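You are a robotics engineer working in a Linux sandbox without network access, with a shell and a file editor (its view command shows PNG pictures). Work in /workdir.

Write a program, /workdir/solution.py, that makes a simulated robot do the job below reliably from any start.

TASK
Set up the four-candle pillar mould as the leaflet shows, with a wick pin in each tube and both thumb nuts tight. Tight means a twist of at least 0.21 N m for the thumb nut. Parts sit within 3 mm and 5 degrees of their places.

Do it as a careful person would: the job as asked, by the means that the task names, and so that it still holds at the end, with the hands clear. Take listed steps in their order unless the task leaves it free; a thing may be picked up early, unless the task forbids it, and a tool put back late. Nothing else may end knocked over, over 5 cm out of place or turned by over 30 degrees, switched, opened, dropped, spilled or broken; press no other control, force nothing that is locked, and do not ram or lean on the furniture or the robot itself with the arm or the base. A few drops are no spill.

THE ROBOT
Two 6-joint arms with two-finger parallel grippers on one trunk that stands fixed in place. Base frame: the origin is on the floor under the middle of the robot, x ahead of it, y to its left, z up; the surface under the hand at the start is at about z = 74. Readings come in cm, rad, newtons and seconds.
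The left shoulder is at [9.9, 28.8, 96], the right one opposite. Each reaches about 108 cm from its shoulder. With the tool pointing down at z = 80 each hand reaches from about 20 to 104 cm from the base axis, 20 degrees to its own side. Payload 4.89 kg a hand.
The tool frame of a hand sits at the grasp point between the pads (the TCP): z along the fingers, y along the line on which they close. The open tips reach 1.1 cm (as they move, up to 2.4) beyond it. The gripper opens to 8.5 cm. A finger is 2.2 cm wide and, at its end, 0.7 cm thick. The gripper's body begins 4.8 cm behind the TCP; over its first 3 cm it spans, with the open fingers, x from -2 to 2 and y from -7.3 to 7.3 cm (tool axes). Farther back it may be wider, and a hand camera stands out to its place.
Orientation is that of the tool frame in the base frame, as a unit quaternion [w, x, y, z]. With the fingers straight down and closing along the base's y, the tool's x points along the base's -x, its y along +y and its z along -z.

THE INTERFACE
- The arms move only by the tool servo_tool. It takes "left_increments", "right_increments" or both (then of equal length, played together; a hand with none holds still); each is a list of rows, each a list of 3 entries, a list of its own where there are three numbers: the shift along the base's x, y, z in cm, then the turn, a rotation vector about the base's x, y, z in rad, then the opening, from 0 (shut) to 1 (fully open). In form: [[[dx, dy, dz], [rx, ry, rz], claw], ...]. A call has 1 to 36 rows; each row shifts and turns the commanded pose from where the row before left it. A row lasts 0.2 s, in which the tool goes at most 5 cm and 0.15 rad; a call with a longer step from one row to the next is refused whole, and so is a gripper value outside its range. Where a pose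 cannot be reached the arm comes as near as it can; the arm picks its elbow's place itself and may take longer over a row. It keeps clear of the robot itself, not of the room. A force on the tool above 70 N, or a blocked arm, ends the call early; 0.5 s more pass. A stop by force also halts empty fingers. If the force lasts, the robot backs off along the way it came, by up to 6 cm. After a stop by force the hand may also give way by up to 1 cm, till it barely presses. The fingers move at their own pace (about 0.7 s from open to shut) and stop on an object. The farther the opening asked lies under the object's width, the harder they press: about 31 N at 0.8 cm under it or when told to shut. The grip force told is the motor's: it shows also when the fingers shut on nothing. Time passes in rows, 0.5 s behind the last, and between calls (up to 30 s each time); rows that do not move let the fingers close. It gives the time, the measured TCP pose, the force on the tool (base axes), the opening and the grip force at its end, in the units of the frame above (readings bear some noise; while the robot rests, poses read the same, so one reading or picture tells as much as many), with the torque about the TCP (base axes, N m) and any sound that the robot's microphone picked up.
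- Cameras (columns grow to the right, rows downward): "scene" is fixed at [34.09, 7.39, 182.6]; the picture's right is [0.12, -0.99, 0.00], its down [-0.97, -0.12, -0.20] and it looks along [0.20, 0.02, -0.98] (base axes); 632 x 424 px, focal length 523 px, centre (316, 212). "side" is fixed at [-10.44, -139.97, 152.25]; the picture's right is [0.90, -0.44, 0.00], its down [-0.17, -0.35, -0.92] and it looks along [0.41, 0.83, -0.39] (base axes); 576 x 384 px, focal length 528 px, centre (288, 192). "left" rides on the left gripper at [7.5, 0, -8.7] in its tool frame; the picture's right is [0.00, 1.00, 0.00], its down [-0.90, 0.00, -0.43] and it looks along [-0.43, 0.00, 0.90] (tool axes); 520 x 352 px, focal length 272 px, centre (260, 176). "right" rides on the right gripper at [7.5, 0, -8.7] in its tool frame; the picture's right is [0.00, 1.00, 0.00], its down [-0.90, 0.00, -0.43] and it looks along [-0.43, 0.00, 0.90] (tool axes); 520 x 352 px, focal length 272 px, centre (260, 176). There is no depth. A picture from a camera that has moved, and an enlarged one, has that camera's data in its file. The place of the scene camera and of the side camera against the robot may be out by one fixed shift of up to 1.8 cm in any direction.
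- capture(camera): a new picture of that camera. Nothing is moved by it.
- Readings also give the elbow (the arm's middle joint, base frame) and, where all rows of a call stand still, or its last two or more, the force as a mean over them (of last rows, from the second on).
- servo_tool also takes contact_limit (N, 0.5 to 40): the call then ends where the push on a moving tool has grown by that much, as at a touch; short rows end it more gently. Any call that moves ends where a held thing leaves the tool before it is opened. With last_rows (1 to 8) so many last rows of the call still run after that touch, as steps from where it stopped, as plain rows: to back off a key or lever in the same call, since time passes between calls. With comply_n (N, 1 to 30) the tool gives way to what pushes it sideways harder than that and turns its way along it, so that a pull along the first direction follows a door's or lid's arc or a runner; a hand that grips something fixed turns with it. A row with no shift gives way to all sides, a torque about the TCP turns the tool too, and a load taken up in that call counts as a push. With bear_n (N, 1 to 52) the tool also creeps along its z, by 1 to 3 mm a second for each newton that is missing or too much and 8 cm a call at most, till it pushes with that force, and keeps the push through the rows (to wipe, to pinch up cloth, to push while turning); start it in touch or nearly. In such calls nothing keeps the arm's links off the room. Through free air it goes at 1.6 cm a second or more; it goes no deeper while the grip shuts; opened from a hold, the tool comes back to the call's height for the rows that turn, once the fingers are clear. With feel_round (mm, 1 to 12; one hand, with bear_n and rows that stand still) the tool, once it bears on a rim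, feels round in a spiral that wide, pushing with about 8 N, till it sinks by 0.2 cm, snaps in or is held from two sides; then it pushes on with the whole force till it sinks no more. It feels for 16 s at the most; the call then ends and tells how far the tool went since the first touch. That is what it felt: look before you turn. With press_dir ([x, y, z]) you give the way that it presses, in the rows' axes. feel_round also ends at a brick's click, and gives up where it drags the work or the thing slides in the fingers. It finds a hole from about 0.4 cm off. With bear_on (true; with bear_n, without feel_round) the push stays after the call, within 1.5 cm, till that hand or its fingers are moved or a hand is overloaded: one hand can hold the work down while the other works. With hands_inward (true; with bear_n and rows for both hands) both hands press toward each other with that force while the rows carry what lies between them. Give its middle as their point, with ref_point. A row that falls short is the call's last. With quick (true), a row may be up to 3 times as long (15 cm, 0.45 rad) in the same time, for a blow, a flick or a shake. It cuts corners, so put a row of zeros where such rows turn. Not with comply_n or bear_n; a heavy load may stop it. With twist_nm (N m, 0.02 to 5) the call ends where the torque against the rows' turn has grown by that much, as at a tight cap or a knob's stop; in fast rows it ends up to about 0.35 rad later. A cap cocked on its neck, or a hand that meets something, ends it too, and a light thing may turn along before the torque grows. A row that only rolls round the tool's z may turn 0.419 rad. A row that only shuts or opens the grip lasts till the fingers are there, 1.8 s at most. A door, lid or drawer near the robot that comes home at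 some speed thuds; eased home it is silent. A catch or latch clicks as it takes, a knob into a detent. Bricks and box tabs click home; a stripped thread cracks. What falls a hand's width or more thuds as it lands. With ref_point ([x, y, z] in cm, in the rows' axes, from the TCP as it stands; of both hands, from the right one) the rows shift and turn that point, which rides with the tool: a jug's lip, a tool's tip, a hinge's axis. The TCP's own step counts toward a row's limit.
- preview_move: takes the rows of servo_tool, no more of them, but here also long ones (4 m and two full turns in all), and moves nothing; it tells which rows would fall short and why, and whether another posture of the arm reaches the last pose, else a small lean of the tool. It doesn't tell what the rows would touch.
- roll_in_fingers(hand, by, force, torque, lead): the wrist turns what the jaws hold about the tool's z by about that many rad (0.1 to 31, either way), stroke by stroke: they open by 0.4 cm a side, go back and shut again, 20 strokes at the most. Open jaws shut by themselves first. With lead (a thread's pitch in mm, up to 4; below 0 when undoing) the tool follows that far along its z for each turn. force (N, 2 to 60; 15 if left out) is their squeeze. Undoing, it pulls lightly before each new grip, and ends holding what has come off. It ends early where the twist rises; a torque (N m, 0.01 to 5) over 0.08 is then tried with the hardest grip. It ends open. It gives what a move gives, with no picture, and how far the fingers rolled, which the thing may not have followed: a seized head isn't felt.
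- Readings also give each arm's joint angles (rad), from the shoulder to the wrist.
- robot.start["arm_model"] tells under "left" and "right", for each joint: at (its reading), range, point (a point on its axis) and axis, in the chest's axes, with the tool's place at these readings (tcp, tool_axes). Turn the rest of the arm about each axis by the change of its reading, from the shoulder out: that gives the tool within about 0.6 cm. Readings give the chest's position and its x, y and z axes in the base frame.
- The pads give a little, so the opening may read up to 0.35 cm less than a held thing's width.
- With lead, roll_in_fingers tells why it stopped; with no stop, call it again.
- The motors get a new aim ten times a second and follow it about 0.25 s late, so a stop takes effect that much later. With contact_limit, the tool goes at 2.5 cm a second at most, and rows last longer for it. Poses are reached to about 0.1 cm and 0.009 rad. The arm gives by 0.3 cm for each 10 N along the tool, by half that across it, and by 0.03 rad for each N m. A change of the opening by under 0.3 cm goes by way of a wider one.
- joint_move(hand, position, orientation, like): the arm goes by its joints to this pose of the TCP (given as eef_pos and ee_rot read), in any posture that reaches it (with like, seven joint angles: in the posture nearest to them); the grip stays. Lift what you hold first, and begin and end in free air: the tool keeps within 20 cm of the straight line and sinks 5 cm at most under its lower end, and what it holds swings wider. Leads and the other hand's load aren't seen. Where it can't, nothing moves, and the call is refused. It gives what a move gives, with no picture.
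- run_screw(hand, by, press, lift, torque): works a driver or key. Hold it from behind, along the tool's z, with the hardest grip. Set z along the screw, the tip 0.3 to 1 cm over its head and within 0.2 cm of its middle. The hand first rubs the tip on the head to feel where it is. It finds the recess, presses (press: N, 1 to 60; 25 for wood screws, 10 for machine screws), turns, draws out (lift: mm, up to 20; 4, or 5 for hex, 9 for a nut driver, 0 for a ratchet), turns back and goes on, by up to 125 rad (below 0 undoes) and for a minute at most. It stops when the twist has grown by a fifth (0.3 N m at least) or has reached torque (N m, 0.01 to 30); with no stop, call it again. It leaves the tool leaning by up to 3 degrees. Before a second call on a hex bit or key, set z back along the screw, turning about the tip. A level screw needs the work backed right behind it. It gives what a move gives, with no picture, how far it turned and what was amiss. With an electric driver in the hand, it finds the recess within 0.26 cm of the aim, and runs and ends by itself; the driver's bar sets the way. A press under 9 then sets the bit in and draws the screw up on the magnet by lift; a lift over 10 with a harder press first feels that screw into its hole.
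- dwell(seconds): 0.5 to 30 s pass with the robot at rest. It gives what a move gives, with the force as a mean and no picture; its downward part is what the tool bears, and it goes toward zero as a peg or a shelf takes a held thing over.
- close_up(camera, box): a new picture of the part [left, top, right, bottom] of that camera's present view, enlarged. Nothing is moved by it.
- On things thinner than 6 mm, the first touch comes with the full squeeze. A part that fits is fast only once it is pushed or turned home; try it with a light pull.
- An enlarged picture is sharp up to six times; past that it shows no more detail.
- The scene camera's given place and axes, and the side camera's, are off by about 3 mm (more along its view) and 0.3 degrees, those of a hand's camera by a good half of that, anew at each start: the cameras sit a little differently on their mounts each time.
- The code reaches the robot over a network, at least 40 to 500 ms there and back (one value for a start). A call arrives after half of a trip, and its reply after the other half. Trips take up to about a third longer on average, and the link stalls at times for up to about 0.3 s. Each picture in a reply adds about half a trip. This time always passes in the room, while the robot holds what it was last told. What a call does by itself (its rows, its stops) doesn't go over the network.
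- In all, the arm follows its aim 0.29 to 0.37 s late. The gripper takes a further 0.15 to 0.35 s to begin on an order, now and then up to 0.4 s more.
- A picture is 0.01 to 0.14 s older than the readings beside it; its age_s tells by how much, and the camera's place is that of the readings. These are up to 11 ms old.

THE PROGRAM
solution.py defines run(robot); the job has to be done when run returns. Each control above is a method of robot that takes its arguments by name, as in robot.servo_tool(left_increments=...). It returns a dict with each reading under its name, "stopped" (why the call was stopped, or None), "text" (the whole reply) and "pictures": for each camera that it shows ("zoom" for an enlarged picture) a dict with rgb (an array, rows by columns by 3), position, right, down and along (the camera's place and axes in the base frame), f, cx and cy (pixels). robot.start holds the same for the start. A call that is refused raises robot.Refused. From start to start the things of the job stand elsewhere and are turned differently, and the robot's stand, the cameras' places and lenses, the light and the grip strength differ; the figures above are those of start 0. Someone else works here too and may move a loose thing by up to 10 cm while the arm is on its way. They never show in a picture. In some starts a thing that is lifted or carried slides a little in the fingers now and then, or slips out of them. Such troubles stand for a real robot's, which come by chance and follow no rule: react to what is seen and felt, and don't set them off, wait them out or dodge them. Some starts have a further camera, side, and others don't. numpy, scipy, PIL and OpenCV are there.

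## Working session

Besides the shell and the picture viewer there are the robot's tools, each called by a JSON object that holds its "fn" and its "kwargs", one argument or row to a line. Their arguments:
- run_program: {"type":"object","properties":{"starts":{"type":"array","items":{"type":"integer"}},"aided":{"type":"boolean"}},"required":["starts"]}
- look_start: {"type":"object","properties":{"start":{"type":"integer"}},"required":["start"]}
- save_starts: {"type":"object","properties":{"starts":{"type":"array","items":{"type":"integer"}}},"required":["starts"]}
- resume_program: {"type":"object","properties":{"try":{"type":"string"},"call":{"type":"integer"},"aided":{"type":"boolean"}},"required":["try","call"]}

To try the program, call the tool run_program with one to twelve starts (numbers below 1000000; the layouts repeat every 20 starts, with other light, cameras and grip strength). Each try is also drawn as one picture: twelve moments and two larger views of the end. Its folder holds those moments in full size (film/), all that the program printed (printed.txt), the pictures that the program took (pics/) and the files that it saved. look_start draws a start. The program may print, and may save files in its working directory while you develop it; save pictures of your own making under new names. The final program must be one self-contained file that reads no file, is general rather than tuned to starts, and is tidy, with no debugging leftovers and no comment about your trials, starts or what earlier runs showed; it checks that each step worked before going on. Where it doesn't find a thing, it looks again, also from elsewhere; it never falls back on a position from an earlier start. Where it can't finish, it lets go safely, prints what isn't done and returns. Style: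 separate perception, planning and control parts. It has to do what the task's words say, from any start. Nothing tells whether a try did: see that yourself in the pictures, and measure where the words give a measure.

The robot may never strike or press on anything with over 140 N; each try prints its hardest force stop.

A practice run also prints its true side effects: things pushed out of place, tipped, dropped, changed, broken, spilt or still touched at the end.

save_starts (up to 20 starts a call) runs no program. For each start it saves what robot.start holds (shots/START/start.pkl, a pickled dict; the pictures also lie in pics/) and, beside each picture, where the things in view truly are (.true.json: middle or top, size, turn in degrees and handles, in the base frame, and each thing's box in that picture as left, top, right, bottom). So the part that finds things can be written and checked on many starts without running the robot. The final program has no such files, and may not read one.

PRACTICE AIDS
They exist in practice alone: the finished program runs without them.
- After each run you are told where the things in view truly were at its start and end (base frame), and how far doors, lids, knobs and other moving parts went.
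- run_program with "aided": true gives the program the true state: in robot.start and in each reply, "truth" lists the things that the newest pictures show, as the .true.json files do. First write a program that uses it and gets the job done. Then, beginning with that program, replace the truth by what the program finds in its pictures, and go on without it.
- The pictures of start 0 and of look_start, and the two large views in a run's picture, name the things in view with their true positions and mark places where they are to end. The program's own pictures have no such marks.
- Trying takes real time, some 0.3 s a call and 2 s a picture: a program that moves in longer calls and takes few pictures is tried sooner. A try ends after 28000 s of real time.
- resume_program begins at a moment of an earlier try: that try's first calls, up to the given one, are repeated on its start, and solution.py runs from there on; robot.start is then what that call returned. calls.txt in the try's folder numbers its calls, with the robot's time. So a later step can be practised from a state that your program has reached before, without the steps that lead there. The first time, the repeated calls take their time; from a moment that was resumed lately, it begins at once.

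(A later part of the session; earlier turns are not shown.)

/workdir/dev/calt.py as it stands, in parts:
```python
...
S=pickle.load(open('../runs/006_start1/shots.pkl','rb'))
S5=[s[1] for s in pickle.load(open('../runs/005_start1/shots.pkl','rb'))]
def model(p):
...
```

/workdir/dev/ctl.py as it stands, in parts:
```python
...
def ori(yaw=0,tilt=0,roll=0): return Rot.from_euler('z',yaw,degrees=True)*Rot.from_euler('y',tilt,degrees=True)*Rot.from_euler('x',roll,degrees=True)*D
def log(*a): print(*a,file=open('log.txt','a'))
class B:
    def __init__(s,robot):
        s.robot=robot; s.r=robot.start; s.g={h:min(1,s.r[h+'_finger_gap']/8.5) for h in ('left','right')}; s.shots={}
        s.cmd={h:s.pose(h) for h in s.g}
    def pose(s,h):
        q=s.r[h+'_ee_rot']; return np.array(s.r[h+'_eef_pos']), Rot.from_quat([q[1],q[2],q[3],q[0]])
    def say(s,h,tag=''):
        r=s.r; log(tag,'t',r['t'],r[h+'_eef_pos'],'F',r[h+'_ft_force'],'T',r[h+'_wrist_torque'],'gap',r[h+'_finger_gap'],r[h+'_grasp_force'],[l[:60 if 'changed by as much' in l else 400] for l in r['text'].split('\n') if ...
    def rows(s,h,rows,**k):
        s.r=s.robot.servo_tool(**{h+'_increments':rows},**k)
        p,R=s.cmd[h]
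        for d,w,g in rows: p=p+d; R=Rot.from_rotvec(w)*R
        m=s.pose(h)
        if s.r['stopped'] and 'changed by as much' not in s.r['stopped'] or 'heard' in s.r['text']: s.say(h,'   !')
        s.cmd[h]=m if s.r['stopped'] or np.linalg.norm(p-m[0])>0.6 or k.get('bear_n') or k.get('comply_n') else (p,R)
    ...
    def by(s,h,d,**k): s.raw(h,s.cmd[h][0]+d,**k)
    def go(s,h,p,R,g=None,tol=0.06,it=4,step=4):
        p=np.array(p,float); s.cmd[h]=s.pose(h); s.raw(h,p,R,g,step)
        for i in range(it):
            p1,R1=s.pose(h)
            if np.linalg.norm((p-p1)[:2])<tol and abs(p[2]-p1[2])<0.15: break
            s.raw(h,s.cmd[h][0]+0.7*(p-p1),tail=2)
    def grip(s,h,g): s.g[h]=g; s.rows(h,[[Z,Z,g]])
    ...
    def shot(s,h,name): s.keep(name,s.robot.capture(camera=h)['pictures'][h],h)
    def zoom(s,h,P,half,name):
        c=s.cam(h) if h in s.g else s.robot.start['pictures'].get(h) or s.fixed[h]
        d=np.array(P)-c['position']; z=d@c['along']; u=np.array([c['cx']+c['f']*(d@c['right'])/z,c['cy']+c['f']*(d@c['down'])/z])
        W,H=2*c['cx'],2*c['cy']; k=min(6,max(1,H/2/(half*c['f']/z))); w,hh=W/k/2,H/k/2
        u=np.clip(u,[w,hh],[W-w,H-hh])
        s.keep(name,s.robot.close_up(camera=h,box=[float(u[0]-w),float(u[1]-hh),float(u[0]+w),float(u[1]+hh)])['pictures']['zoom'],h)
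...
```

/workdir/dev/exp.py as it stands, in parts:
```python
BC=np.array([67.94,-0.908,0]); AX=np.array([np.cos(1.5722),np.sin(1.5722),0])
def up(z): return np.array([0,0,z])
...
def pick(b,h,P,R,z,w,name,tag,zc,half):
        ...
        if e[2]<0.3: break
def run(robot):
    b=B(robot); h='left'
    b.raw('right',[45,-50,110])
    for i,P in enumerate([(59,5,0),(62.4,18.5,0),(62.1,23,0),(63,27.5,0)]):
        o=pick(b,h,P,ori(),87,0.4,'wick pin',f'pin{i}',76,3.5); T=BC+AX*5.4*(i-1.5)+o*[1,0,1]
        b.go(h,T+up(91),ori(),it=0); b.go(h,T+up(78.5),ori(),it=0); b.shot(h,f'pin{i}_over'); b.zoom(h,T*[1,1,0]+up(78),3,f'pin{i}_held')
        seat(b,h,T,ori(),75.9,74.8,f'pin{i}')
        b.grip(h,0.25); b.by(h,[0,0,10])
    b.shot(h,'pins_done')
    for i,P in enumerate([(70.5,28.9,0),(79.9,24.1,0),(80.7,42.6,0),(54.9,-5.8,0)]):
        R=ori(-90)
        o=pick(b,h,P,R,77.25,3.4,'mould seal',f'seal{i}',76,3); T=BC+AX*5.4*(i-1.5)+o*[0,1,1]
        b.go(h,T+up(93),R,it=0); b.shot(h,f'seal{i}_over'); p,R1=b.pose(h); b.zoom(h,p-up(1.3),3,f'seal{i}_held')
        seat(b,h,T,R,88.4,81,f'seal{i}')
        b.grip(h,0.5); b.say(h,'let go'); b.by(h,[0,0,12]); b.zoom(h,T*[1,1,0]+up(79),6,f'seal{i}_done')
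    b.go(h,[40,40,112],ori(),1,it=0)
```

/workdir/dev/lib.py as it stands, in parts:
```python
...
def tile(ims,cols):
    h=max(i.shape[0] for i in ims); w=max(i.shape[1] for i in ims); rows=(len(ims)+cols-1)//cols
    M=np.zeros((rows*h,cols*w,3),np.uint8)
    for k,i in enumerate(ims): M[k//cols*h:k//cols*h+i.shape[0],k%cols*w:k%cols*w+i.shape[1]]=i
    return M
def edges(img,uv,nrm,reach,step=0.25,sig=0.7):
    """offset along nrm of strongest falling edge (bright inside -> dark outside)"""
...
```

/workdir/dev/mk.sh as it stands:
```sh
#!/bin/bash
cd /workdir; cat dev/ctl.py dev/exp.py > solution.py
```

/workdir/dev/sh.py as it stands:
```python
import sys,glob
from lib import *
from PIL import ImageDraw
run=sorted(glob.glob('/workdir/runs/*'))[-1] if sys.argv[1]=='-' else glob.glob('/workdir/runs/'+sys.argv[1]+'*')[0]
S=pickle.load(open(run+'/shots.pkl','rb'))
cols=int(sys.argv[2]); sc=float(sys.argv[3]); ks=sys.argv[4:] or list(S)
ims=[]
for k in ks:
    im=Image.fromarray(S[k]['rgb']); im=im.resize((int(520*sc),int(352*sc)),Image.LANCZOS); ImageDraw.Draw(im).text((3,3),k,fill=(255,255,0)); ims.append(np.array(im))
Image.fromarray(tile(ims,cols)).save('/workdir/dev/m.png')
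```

{"fn": "run_program", "kwargs": {
  "starts": [1],
  "aided": true
}}

```text
start 1: the program crashed; ended at 199 s after 132 calls; force stops 0; side effects: gang seal is still touched; picture: runs/010_start1/film.png
truly, at the start (base frame, cm): wick pin middle [63.0, 27.5, 80.6], turned -103.0 degrees; mould seal middle [70.5, 28.9, 75.0], turned -76.0 degrees; mould tube middle [86.9, -6.7, 78.5], turned 79.0 degrees; wick pin middle [62.1, 23.0, 80.6], turned -114.0 degrees; mould seal middle [80.7, 42.6, 75.0], turned -114.0 degrees; mould tube middle [79.3, -28.3, 78.5], turned -111.0 degrees; wick pin middle [62.4, 18.5, 80.6], turned -70.0 degrees; mould seal middle [79.9, 24.1, 75.0], turned -29.0 degrees; mould tube middle [56.9, -16.4, 78.5], turned 148.0 degrees; wick pin middle [59.0, 5.0, 80.6], turned -113.0 degrees; mould seal middle [54.9, -5.8, 75.0], turned 118.0 degrees; mould tube middle [68.7, -31.9, 78.5], turned 37.0 degrees; pouring trough middle [78.4, 0.7, 75.1], turned -85.0 degrees; spacer sleeve middle [52.2, 15.3, 75.0], turned 158.0 degrees; spacer sleeve middle [65.5, -20.6, 75.0], turned -56.0 degrees; thumb nut middle [48.2, -29.9, 74.8], turned 82.0 degrees
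truly, at the end (base frame, cm): wick pin middle [68.0, 7.1, 81.3], turned -109.0 degrees; mould seal middle [68.0, -9.1, 89.4], turned -70.0 degrees; mould tube middle [86.9, -6.7, 78.5], turned 79.0 degrees; wick pin middle [68.0, 1.7, 81.3], turned -113.0 degrees; mould seal middle [80.7, 42.6, 75.0], turned -114.0 degrees; mould tube middle [79.3, -28.3, 78.5], turned -111.0 degrees; wick pin middle [68.0, -3.7, 81.3], turned -70.0 degrees; mould seal middle [79.9, 24.1, 75.0], turned -29.0 degrees; mould tube middle [56.9, -16.4, 78.5], turned 148.0 degrees; wick pin middle [68.0, -9.1, 81.3], turned -113.0 degrees; mould seal middle [54.9, -5.8, 75.0], turned 118.0 degrees; mould tube middle [68.7, -31.9, 78.5], turned 37.0 degrees; pouring trough middle [78.4, 0.7, 75.1], turned -85.0 degrees; spacer sleeve middle [52.2, 15.3, 75.0], turned 158.0 degrees; spacer sleeve middle [65.5, -20.6, 75.0], turned -56.0 degrees; thumb nut middle [48.2, -29.9, 74.8], turned 82.0 degrees
Traceback (most recent call last):
  File "solution.py", line 84, in run
    seat(b,h,T,R,88.4,81,f'seal{i}')
    ~~~~^^^^^^^^^^^^^^^^^^^^^^^^^^^^
  File "solution.py", line 69, in seat
    b.by(h,[0,0,z1-z0-0.5],step=0.2,contact_limit=lim); e=b.pose(h)[0]-T-up(z1); b.say(h,tag+f' down {e.round(2)}')
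    ~~~~^^^^^^^^^^^^^^^^^^^^^^^^^^^^^^^^^^^^^^^^^^^^^^
  File "solution.py", line 27, in by
    def by(s,h,d,**k): s.raw(h,s.cmd[h][0]+d,**k)
                       ~~~~~^^^^^^^^^^^^^^^^^^^^^
  File "solution.py", line 26, in raw
    s.rows(h,[[list(d/n),list(w/n),s.g[h]]]*n+[[Z,Z,s.g[h]]]*tail,**k)
    ~~~~~~^^^^^^^^^^^^^^^^^^^^^^^^^^^^^^^^^^^^^^^^^^^^^^^^^^^^^^^^^^^^
  File "solution.py", line 15, in rows
    s.r=s.robot.servo_tool(**{h+'_increments':rows},**k)
        ~~~~~~~~~~~~~~~~~~^^^^^^^^^^^^^^^^^^^^^^^^^^^^^^
Refused: the rows must be a list of 1 to 36 entries
```

```bash
cd /workdir/dev; cat ../runs/$(ls ../runs | tail -1)/log.txt | grep -v above; python3 sh.py - 4 0.7 pin0_look pin0_held pin3_over pins_done seal0_look seal0_held seal0_over seal0_done seal1_done seal2_done seal3_over seal3_done
```

```text
pin0 grip t 18.5 [58.98, 5.04, 86.96] F [-1.3, 1.1, 0.6] T [0.01, -0.04, 0.03] gap 0.26 16.8 []
pin0 down [-0.02 -0.04 -0.13] t 37.3 [67.91, -9.05, 87.63] F [-0.3, -0.2, 0.7] T [-0.03, -0.01, 0.01] gap 0.26 17.1 ['stopped in row 9 (left hand): the force on the tool changed ']
pin1 grip t 53.1 [62.45, 18.47, 87.06] F [-0.5, 0.2, 0.1] T [-0.02, 0.02, -0.01] gap 0.28 16.7 []
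pin1 down [-0.   -0.06 -0.14] t 73.8 [67.99, -3.67, 87.72] F [0.2, 0.2, 0.7] T [0.0, -0.05, 0.02] gap 0.28 16.8 ['stopped in row 10 (left hand): the force on the tool changed']
pin2 grip t 92.2 [62.1, 22.98, 86.99] F [0.9, -0.8, 1.0] T [-0.01, 0.01, 0.03] gap 0.25 16.6 []
pin2 down [-0.24 -0.17 -0.09] t 107.4 [67.7, 1.62, 87.7] F [0.0, 1.0, 2.5] T [0.03, -0.03, 0.0] gap 0.25 17.3 []
pin3 grip t 127.3 [62.97, 27.5, 87.13] F [1.4, -0.1, -0.5] T [-0.01, 0.0, -0.01] gap 0.33 16.8 []
pin3 down [-0.04 -0.05 -0.13] t 148.4 [67.86, 7.14, 87.8] F [0.1, -0.7, 2.9] T [0.0, 0.04, 0.0] gap 0.27 17.3 []
seal0 grip t 167.7 [70.47, 28.89, 77.21] F [0.9, -0.4, -0.8] T [0.02, -0.01, 0.0] gap 0.0 16.4 []
seal0 grip t 184.4 [67.71, 36.96, 77.3] F [0.2, -0.1, -0.1] T [-0.01, -0.03, 0.0] gap 3.32 22.3 []Traceback (most recent call last):
  File "/workdir/dev/sh.py", line 9, in <module>
    im=Image.fromarray(S[k]['rgb']); im=im.resize((int(520*sc),int(352*sc)),Image.LANCZOS); ImageDraw.Draw(im).text((3,3),k,fill=(255,255,0)); ims.append(np.array(im))
                       ~^^^
KeyError: 'seal0_done'
```

View /workdir/dev/m.png

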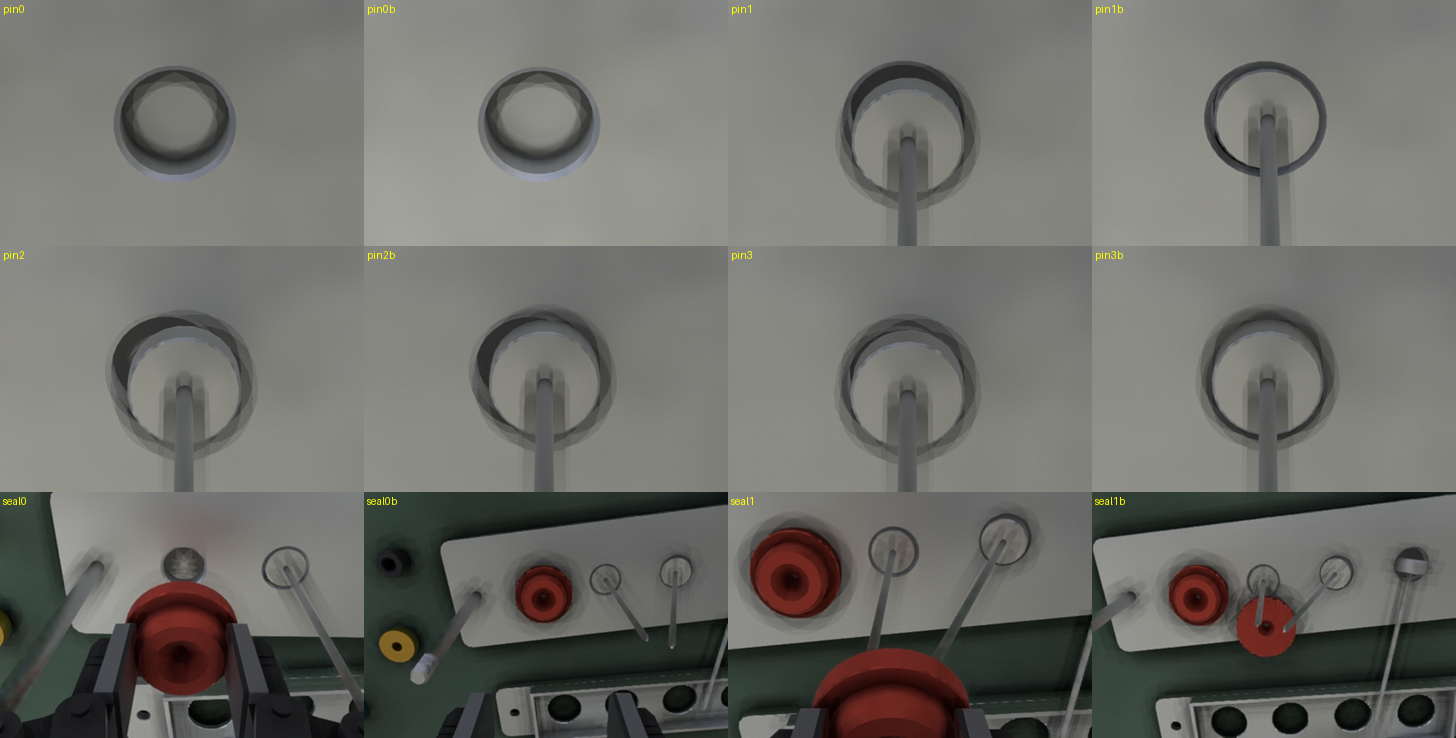

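```bash
cd /workdir; for r in runs/00[5-9]* runs/010*; do echo $r $(stat -c '%y' $r/solution.py $r/printed.txt $r/film.png | cut -c12-19) $(tail -1 $r/calls.txt) $(ls $r/pics/*.png | wc -l); done; tail -12 runs/010_start1/calls.txt; cd dev; python3 - <<'E'
s=open('ctl.py').read()
s=s.replace("        s.rows(h,[[list(d/n)","        n=min(n,36-tail)\n        s.rows(h,[[list(d/n)")
s=s.replace("s.g={h:min(1,s.r[h+'_finger_gap']/8.5) for","s.g={h:0 if s.r[h+'_grasp_force']>5 else min(1,s.r[h+'_finger_gap']/8.5) for")
open('ctl.py','w').write(s)
s=open('exp.py').read()
s=s[:s.index('def run')]+'''def run(robot):
    b=B(robot); h='left'
    for i,P in enumerate([(70.5,28.9,0),(79.9,24.1,0),(80.7,42.6,0),(54.9,-5.8,0)]):
        R=ori(-90)
        o=pick(b,h,P,R,77.25,3.4,'mould seal',f'seal{i}',76,3) if i else up(3.3)
        T=BC+AX*5.4*(i-1.5)+o*[0,1,1]
        b.go(h,T+up(93),R,it=0); b.shot(h,f'seal{i}_over'); p,R1=b.pose(h); b.zoom(h,p-up(1.3),3,f'seal{i}_held')
        b.go(h,T+up(88.4),R,tol=0.1); b.by(h,[0,0,-7.8],step=0.4,contact_limit=4); b.say(h,'down')
        b.grip(h,0.5); b.say(h,'let go'); b.by(h,[0,0,12]); b.zoom(h,T*[1,1,0]+up(79),6,f'seal{i}_done')
    b.go(h,[40,40,112],ori(),1,it=0)
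'''
open('exp.py','w').write(s)
E
./mk.sh
```

```text
runs/005_start1 19:05:31 19:07:29 00:00:00 79 104.0 s servo_tool 12
runs/006_start1 19:10:52 19:13:12 00:00:00 74 120.7 s servo_tool 27
runs/007_start1 19:16:47 19:16:48 00:00:00 68 109.7 s close_up 18
runs/008_start1 19:22:22 19:22:23 00:00:00 105 191.2 s close_up 16
runs/009_start1 19:30:38 19:30:40 00:00:00 124 261.4 s servo_tool 4
runs/010_start1 19:38:07 19:43:19 00:00:00 131 198.9 s servo_tool 28
120 182.8 s servo_tool
121 184.4 s servo_tool
122 184.6 s close_up
123 186.6 s servo_tool
124 188.6 s servo_tool
125 192.2 s servo_tool
126 192.4 s capture
127 192.7 s close_up
128 194.5 s servo_tool
129 196.0 s servo_tool
130 197.4 s servo_tool
131 198.9 s servo_tool
```

{"fn": "resume_program", "kwargs": {
  "try": "010_start1",
  "call": 130,
  "aided": true
}}

```text
start 1: the program ran to its end; ended at 310 s after 71 calls; force stops 0; side effects: none; picture: runs/011_start1/film.png
truly, at the start (base frame, cm): wick pin middle [63.0, 27.5, 80.6], turned -103.0 degrees; mould seal middle [70.5, 28.9, 75.0], turned -76.0 degrees; mould tube middle [86.9, -6.7, 78.5], turned 79.0 degrees; wick pin middle [62.1, 23.0, 80.6], turned -114.0 degrees; mould seal middle [80.7, 42.6, 75.0], turned -114.0 degrees; mould tube middle [79.3, -28.3, 78.5], turned -111.0 degrees; wick pin middle [62.4, 18.5, 80.6], turned -70.0 degrees; mould seal middle [79.9, 24.1, 75.0], turned -29.0 degrees; mould tube middle [56.9, -16.4, 78.5], turned 148.0 degrees; wick pin middle [59.0, 5.0, 80.6], turned -113.0 degrees; mould seal middle [54.9, -5.8, 75.0], turned 118.0 degrees; mould tube middle [68.7, -31.9, 78.5], turned 37.0 degrees; pouring trough middle [78.4, 0.7, 75.1], turned -85.0 degrees; spacer sleeve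 middle [52.2, 15.3, 75.0], turned 158.0 degrees; spacer sleeve middle [65.5, -20.6, 75.0], turned -56.0 degrees; thumb nut middle [48.2, -29.9, 74.8], turned 82.0 degrees
truly, at the end (base frame, cm): wick pin middle [68.0, 7.1, 81.3], turned -110.0 degrees; mould seal middle [67.7, 37.0, 75.0], turned -69.0 degrees; mould tube middle [86.9, -6.7, 78.5], turned 79.0 degrees; wick pin middle [74.1, 0.4, 76.2], turned -103.0 degrees; mould seal middle [68.0, 2.9, 77.4], turned -121.0 degrees; mould tube middle [79.3, -28.3, 78.5], turned -111.0 degrees; wick pin middle [68.0, -3.7, 81.3], turned -70.0 degrees; mould seal middle [68.0, -3.6, 76.6], turned -29.0 degrees; mould tube middle [56.9, -16.4, 78.5], turned 148.0 degrees; wick pin middle [68.0, -9.1, 81.3], turned -113.0 degrees; mould seal middle [67.9, 7.0, 76.6], turned 118.0 degrees; mould tube middle [68.7, -31.9, 78.5], turned 37.0 degrees; pouring trough middle [78.4, 0.7, 75.1], turned -85.0 degrees; spacer sleeve middle [52.2, 15.3, 75.0], turned 158.0 degrees; spacer sleeve middle [65.5, -20.6, 75.0], turned -56.0 degrees; thumb nut middle [48.2, -29.9, 74.8], turned 82.0 degrees
```

```bash
cd /workdir/dev; cat ../runs/$(ls ../runs | tail -1)/log.txt | grep -v above; python3 sh.py - 4 0.7 seal1_look seal0_held seal0_over seal0_done seal1_done seal2_done seal3_over seal3_done
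```

```text
down t 201.0 [67.98, -9.16, 90.23] F [-0.3, -0.2, 1.2] T [0.0, 0.03, -0.01] gap 0.01 12.3 ['stopped in row 6 (left hand): the force on the tool changed ']
let go t 203.0 [67.91, -9.13, 90.18] F [0.2, -0.6, 0.0] T [-0.03, 0.02, 0.05] gap 4.24 0.1 []
seal1 grip t 217.0 [79.89, 24.13, 77.27] F [-0.3, -1.7, 0.0] T [0.05, -0.01, 0.0] gap 3.32 21.7 []
down t 232.9 [67.89, -3.57, 83.73] F [-0.2, 0.0, -0.3] T [0.01, 0.05, 0.03] gap 3.32 21.5 []
let go t 234.4 [67.89, -3.57, 83.73] F [0.5, 0.6, 0.4] T [0.02, -0.02, -0.02] gap 4.23 0.0 []
seal2 grip t 251.0 [80.75, 42.62, 77.23] F [0.1, -0.3, -0.1] T [0.01, -0.03, 0.0] gap 3.31 21.6 []
down t 267.6 [68.1, 2.01, 83.88] F [-0.1, -0.4, -1.0] T [-0.01, 0.02, 0.0] gap 3.31 21.5 []
let go t 269.7 [68.1, 2.0, 83.88] F [-0.3, 0.2, -0.3] T [-0.02, 0.02, 0.01] gap 4.25 0.1 []
seal3 grip t 288.9 [54.9, -5.83, 77.28] F [0.0, 0.0, -0.1] T [-0.03, -0.02, 0.03] gap 3.3 21.6 []
down t 302.8 [67.88, 7.07, 83.99] F [-0.1, -0.1, -0.3] T [-0.01, -0.02, 0.01] gap 3.3 21.9 []
let go t 304.1 [67.88, 7.06, 84.0] F [-0.2, 1.2, 0.8] T [-0.04, 0.02, -0.04] gap 4.25 0.1 []
```

View /workdir/dev/m.png

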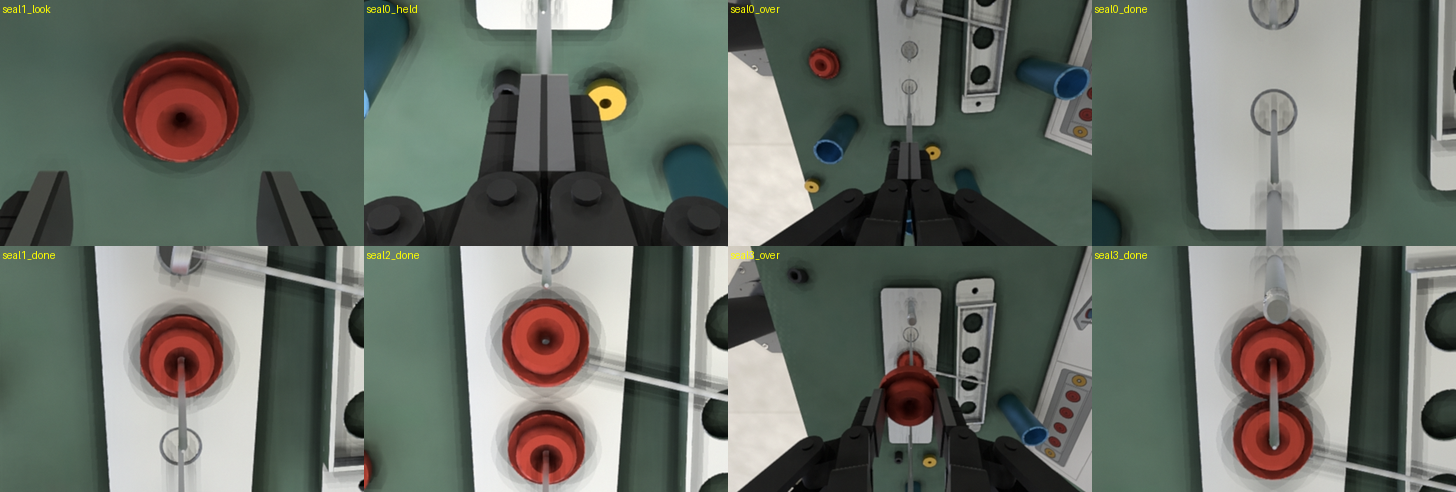

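```bash
cd /workdir/dev; python3 - <<'E'
from lib import *
np.set_printoptions(suppress=True,linewidth=200,precision=3)
import matplotlib
E
python3 - <<'E'
from lib import *
np.set_printoptions(suppress=True,linewidth=200,precision=3)
M=[];ims=[]
for s in range(20):
    d=pickle.load(open(f'../shots/{s}/start.pkl','rb'))
    for h in ('left','right'):
        c=d['pictures'][h]; q=d[h+'_ee_rot']; R=Rot.from_quat([q[1],q[2],q[3],q[0]])
        M.append(np.r_[R.inv().apply(c['position']-d[h+'_eef_pos']),R.inv().apply(c['along']),c['f']])
        im=c['rgb'].astype(float); r,g,b=im.transpose(2,0,1); m=(g>1.1*r)&(g>0.98*b)&(g>40)
        t=np.median(im[m],0); n=np.median(abs(im[:,1:]-im[:,:-1])[m[:,1:]],0)
        if h=='right': print(s,t,np.log(t/t[1]),m.mean().round(2),np.mean(abs(im[:,1:]-im[:,:-1])[m[:,1:]],0))
        if h=='right' and s<12: ims.append(c['rgb'])
M=np.array(M); print(M.mean(0).round(4).tolist(),M.std(0))
Image.fromarray(tile(ims,4)).resize((1560,792),Image.LANCZOS).save('m.png')
E
```

```text
0 [ 83. 103.  89.] [-0.216  0.    -0.146] 0.61 [1.316 1.392 1.351]
1 [80. 99. 88.] [-0.213  0.    -0.118] 0.62 [1.085 1.132 1.099]
2 [75. 95. 83.] [-0.236  0.    -0.135] 0.67 [1.124 1.188 1.148]
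3 [74. 98. 87.] [-0.281  0.    -0.119] 0.58 [1.584 1.658 1.627]
4 [64. 76. 64.] [-0.172  0.    -0.172] 0.5 [1.163 1.195 1.16 ]
5 [72. 93. 84.] [-0.256  0.    -0.102] 0.52 [1.3   1.377 1.343]
6 [ 90. 111.  94.] [-0.21   0.    -0.166] 0.67 [1.425 1.462 1.432]
7 [69. 91. 81.] [-0.277  0.    -0.116] 0.59 [1.259 1.349 1.302]
8 [66. 86. 75.] [-0.265  0.    -0.137] 0.51 [1.251 1.326 1.272]
9 [ 95. 123. 111.] [-0.258  0.    -0.103] 0.6 [1.442 1.538 1.495]
10 [78. 96. 82.] [-0.208  0.    -0.158] 0.61 [1.167 1.211 1.186]
11 [ 80. 101.  85.] [-0.233  0.    -0.172] 0.61 [1.845 1.87  1.841]
12 [75. 95. 82.] [-0.236  0.    -0.147] 0.68 [1.205 1.244 1.217]
13 [ 80. 105.  93.] [-0.272  0.    -0.121] 0.63 [1.638 1.695 1.669]
14 [68. 86. 75.] [-0.235  0.    -0.137] 0.66 [1.069 1.134 1.095]
15 [ 85. 109.  97.] [-0.249  0.    -0.117] 0.6 [1.844 1.883 1.857]
16 [79. 98. 84.] [-0.216  0.    -0.154] 0.64 [1.459 1.501 1.464]
17 [ 79. 102.  94.] [-0.256  0.    -0.082] 0.56 [1.349 1.406 1.382]
18 [ 79. 103.  92.] [-0.265  0.    -0.113] 0.62 [1.753 1.79  1.768]
19 [ 86. 107.  92.] [-0.218  0.    -0.151] 0.66 [1.56  1.59  1.559]
[7.5205, 0.0312, -8.7322, -0.4302, -0.0001, 0.9027, 271.7] [0.046 0.036 0.021 0.001 0.001 0.    0.   ]Traceback (most recent call last):
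  File "<stdin>", line 3, in <module>
ModuleNotFoundError: No module named 'matplotlib'
```

View /workdir/dev/m.png

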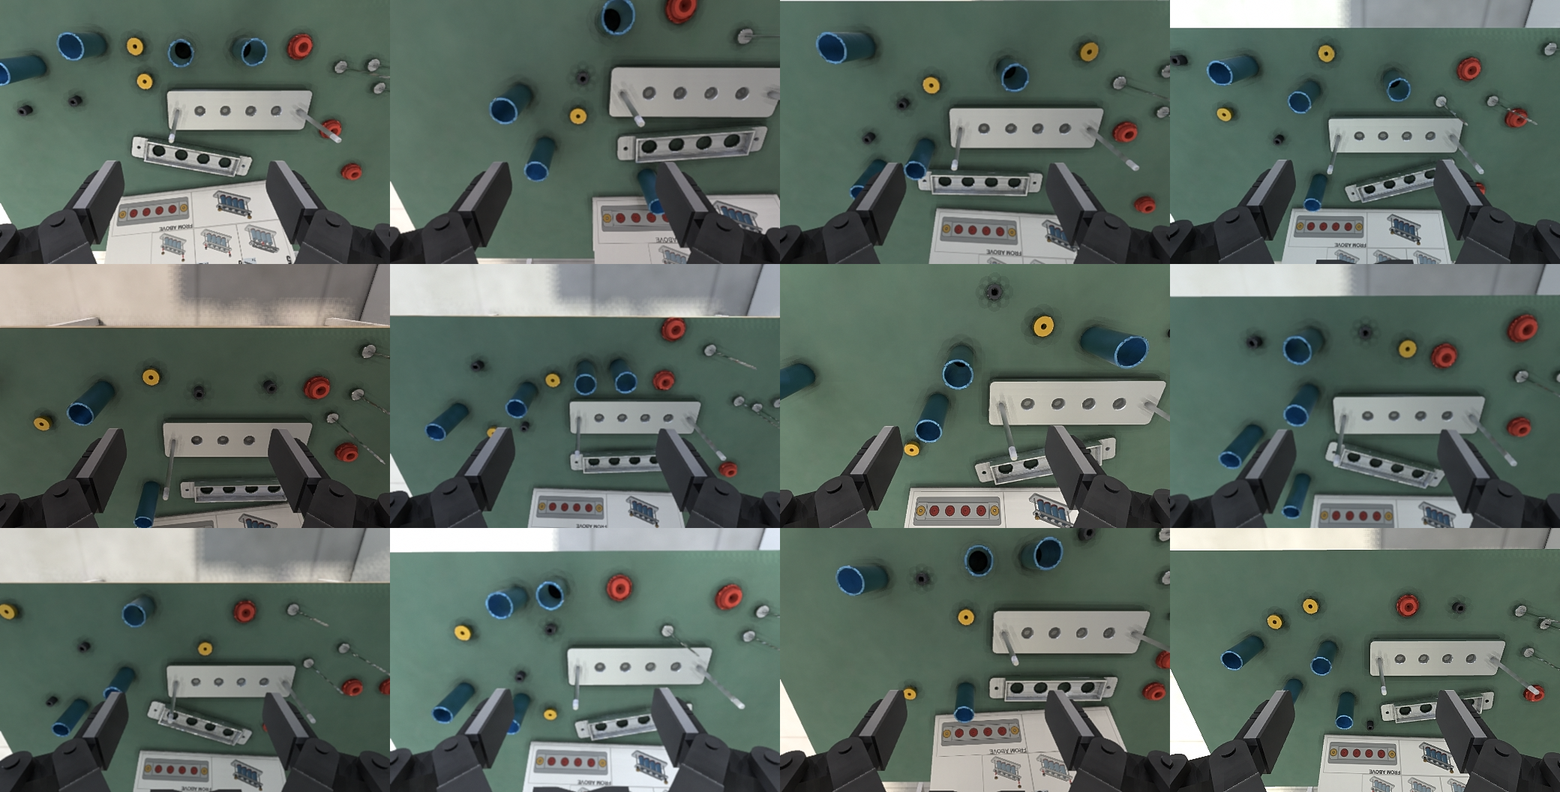

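```bash
cd /workdir/dev; python3 - <<'E'
from lib import *
np.set_printoptions(suppress=True,linewidth=200,precision=3)
for run,h in (('006_start1','right'),('010_start1','left'),('011_start1','left')):
    S=pickle.load(open(f'../runs/{run}/shots.pkl','rb')); M=[]; last=None
    for k,c in S.items():
        r=c['r']; q=r[h+'_ee_rot']; R=Rot.from_quat([q[1],q[2],q[3],q[0]])
        A=np.array([c['right'],c['down'],c['along']]).T
        M.append(np.r_[R.inv().apply(c['position']-r[h+'_eef_pos']), A.T@(r[h+'_eef_pos']-c['position']), R.inv().apply(c['along'])*10])
    M=np.array(M); print(run,M.mean(0),M.std(0))
    if run[:3]=='010': print(M[:14])
# finger edge in pixels for repeated open-gripper pictures
S5=[s[1] for s in pickle.load(open('../runs/005_start1/shots.pkl','rb'))]
for c in S5:
    g=c['rgb'].astype(float)
    print(edges(g[...,0],np.array([[150,250.],[140,228]]),np.array([[-.8,-.6],[-.8,-.6]]),6)[0],edges(-g[...,0],np.array([[125,250.]]),np.array([[.8,.6]]),6)[0])
E
```

```text
006_start1 [ 7.538  0.041 -8.743 -0.061  3.049 11.134 -4.297  0.014  9.03 ] [0.04  0.052 0.025 0.056 0.043 0.023 0.007 0.008 0.003]
010_start1 [ 7.509  0.029 -8.722 -0.051  3.04  11.1   -4.29   0.017  9.033] [0.02  0.025 0.017 0.029 0.023 0.017 0.007 0.009 0.003]
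[[ 7.525  0.043 -8.73  -0.07   3.052 11.114 -4.29   0.024  9.033]
 [ 7.54   0.04  -8.74  -0.065  3.045 11.135 -4.304  0.019  9.027]
 [ 7.513  0.    -8.725 -0.031  3.041 11.105 -4.292  0.024  9.033]
 [ 7.513  0.    -8.725 -0.031  3.042 11.105 -4.291  0.024  9.033]
 [ 7.485  0.043 -8.72  -0.069  3.017 11.089 -4.293  0.023  9.032]
 [ 7.505  0.043 -8.68  -0.074  3.046 11.064 -4.298  0.027  9.03 ]
 [ 7.505  0.072 -8.7   -0.085  3.039 11.08  -4.296  0.007  9.03 ]
 [ 7.505  0.072 -8.7   -0.086  3.04  11.08  -4.295  0.007  9.03 ]
 [ 7.51   0.035 -8.74  -0.06   3.032 11.117 -4.292  0.02   9.032]
 [ 7.488  0.055 -8.725 -0.087  3.005 11.098 -4.303  0.027  9.027]
 [ 7.498  0.038 -8.745 -0.062  3.026 11.115 -4.286  0.02   9.035]
 [ 7.498  0.038 -8.745 -0.062  3.028 11.115 -4.285  0.02   9.036]
 [ 7.46   0.028 -8.73  -0.05   2.995 11.086 -4.289  0.017  9.034]
 [ 7.495  0.043 -8.741 -0.067  3.009 11.113 -4.299  0.018  9.028]]
011_start1 [ 7.562  0.002 -8.717 -0.006  3.088 11.119 -4.293  0.001  9.032] [0.02  0.02  0.013 0.014 0.016 0.013 0.008 0.009 0.004]
[0.287 4.994] [-3.344]
[ 0.234 -5.036] [5.694]
[3.353 1.072] [-3.302]
[-0.604  1.153] [-2.11]
[0.154 2.898] [-0.359]
[ 4.969 -5.151] [-2.496]
[ 4.362 -5.075] [-0.401]
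[ 1.756 -5.059] [5.567]
```

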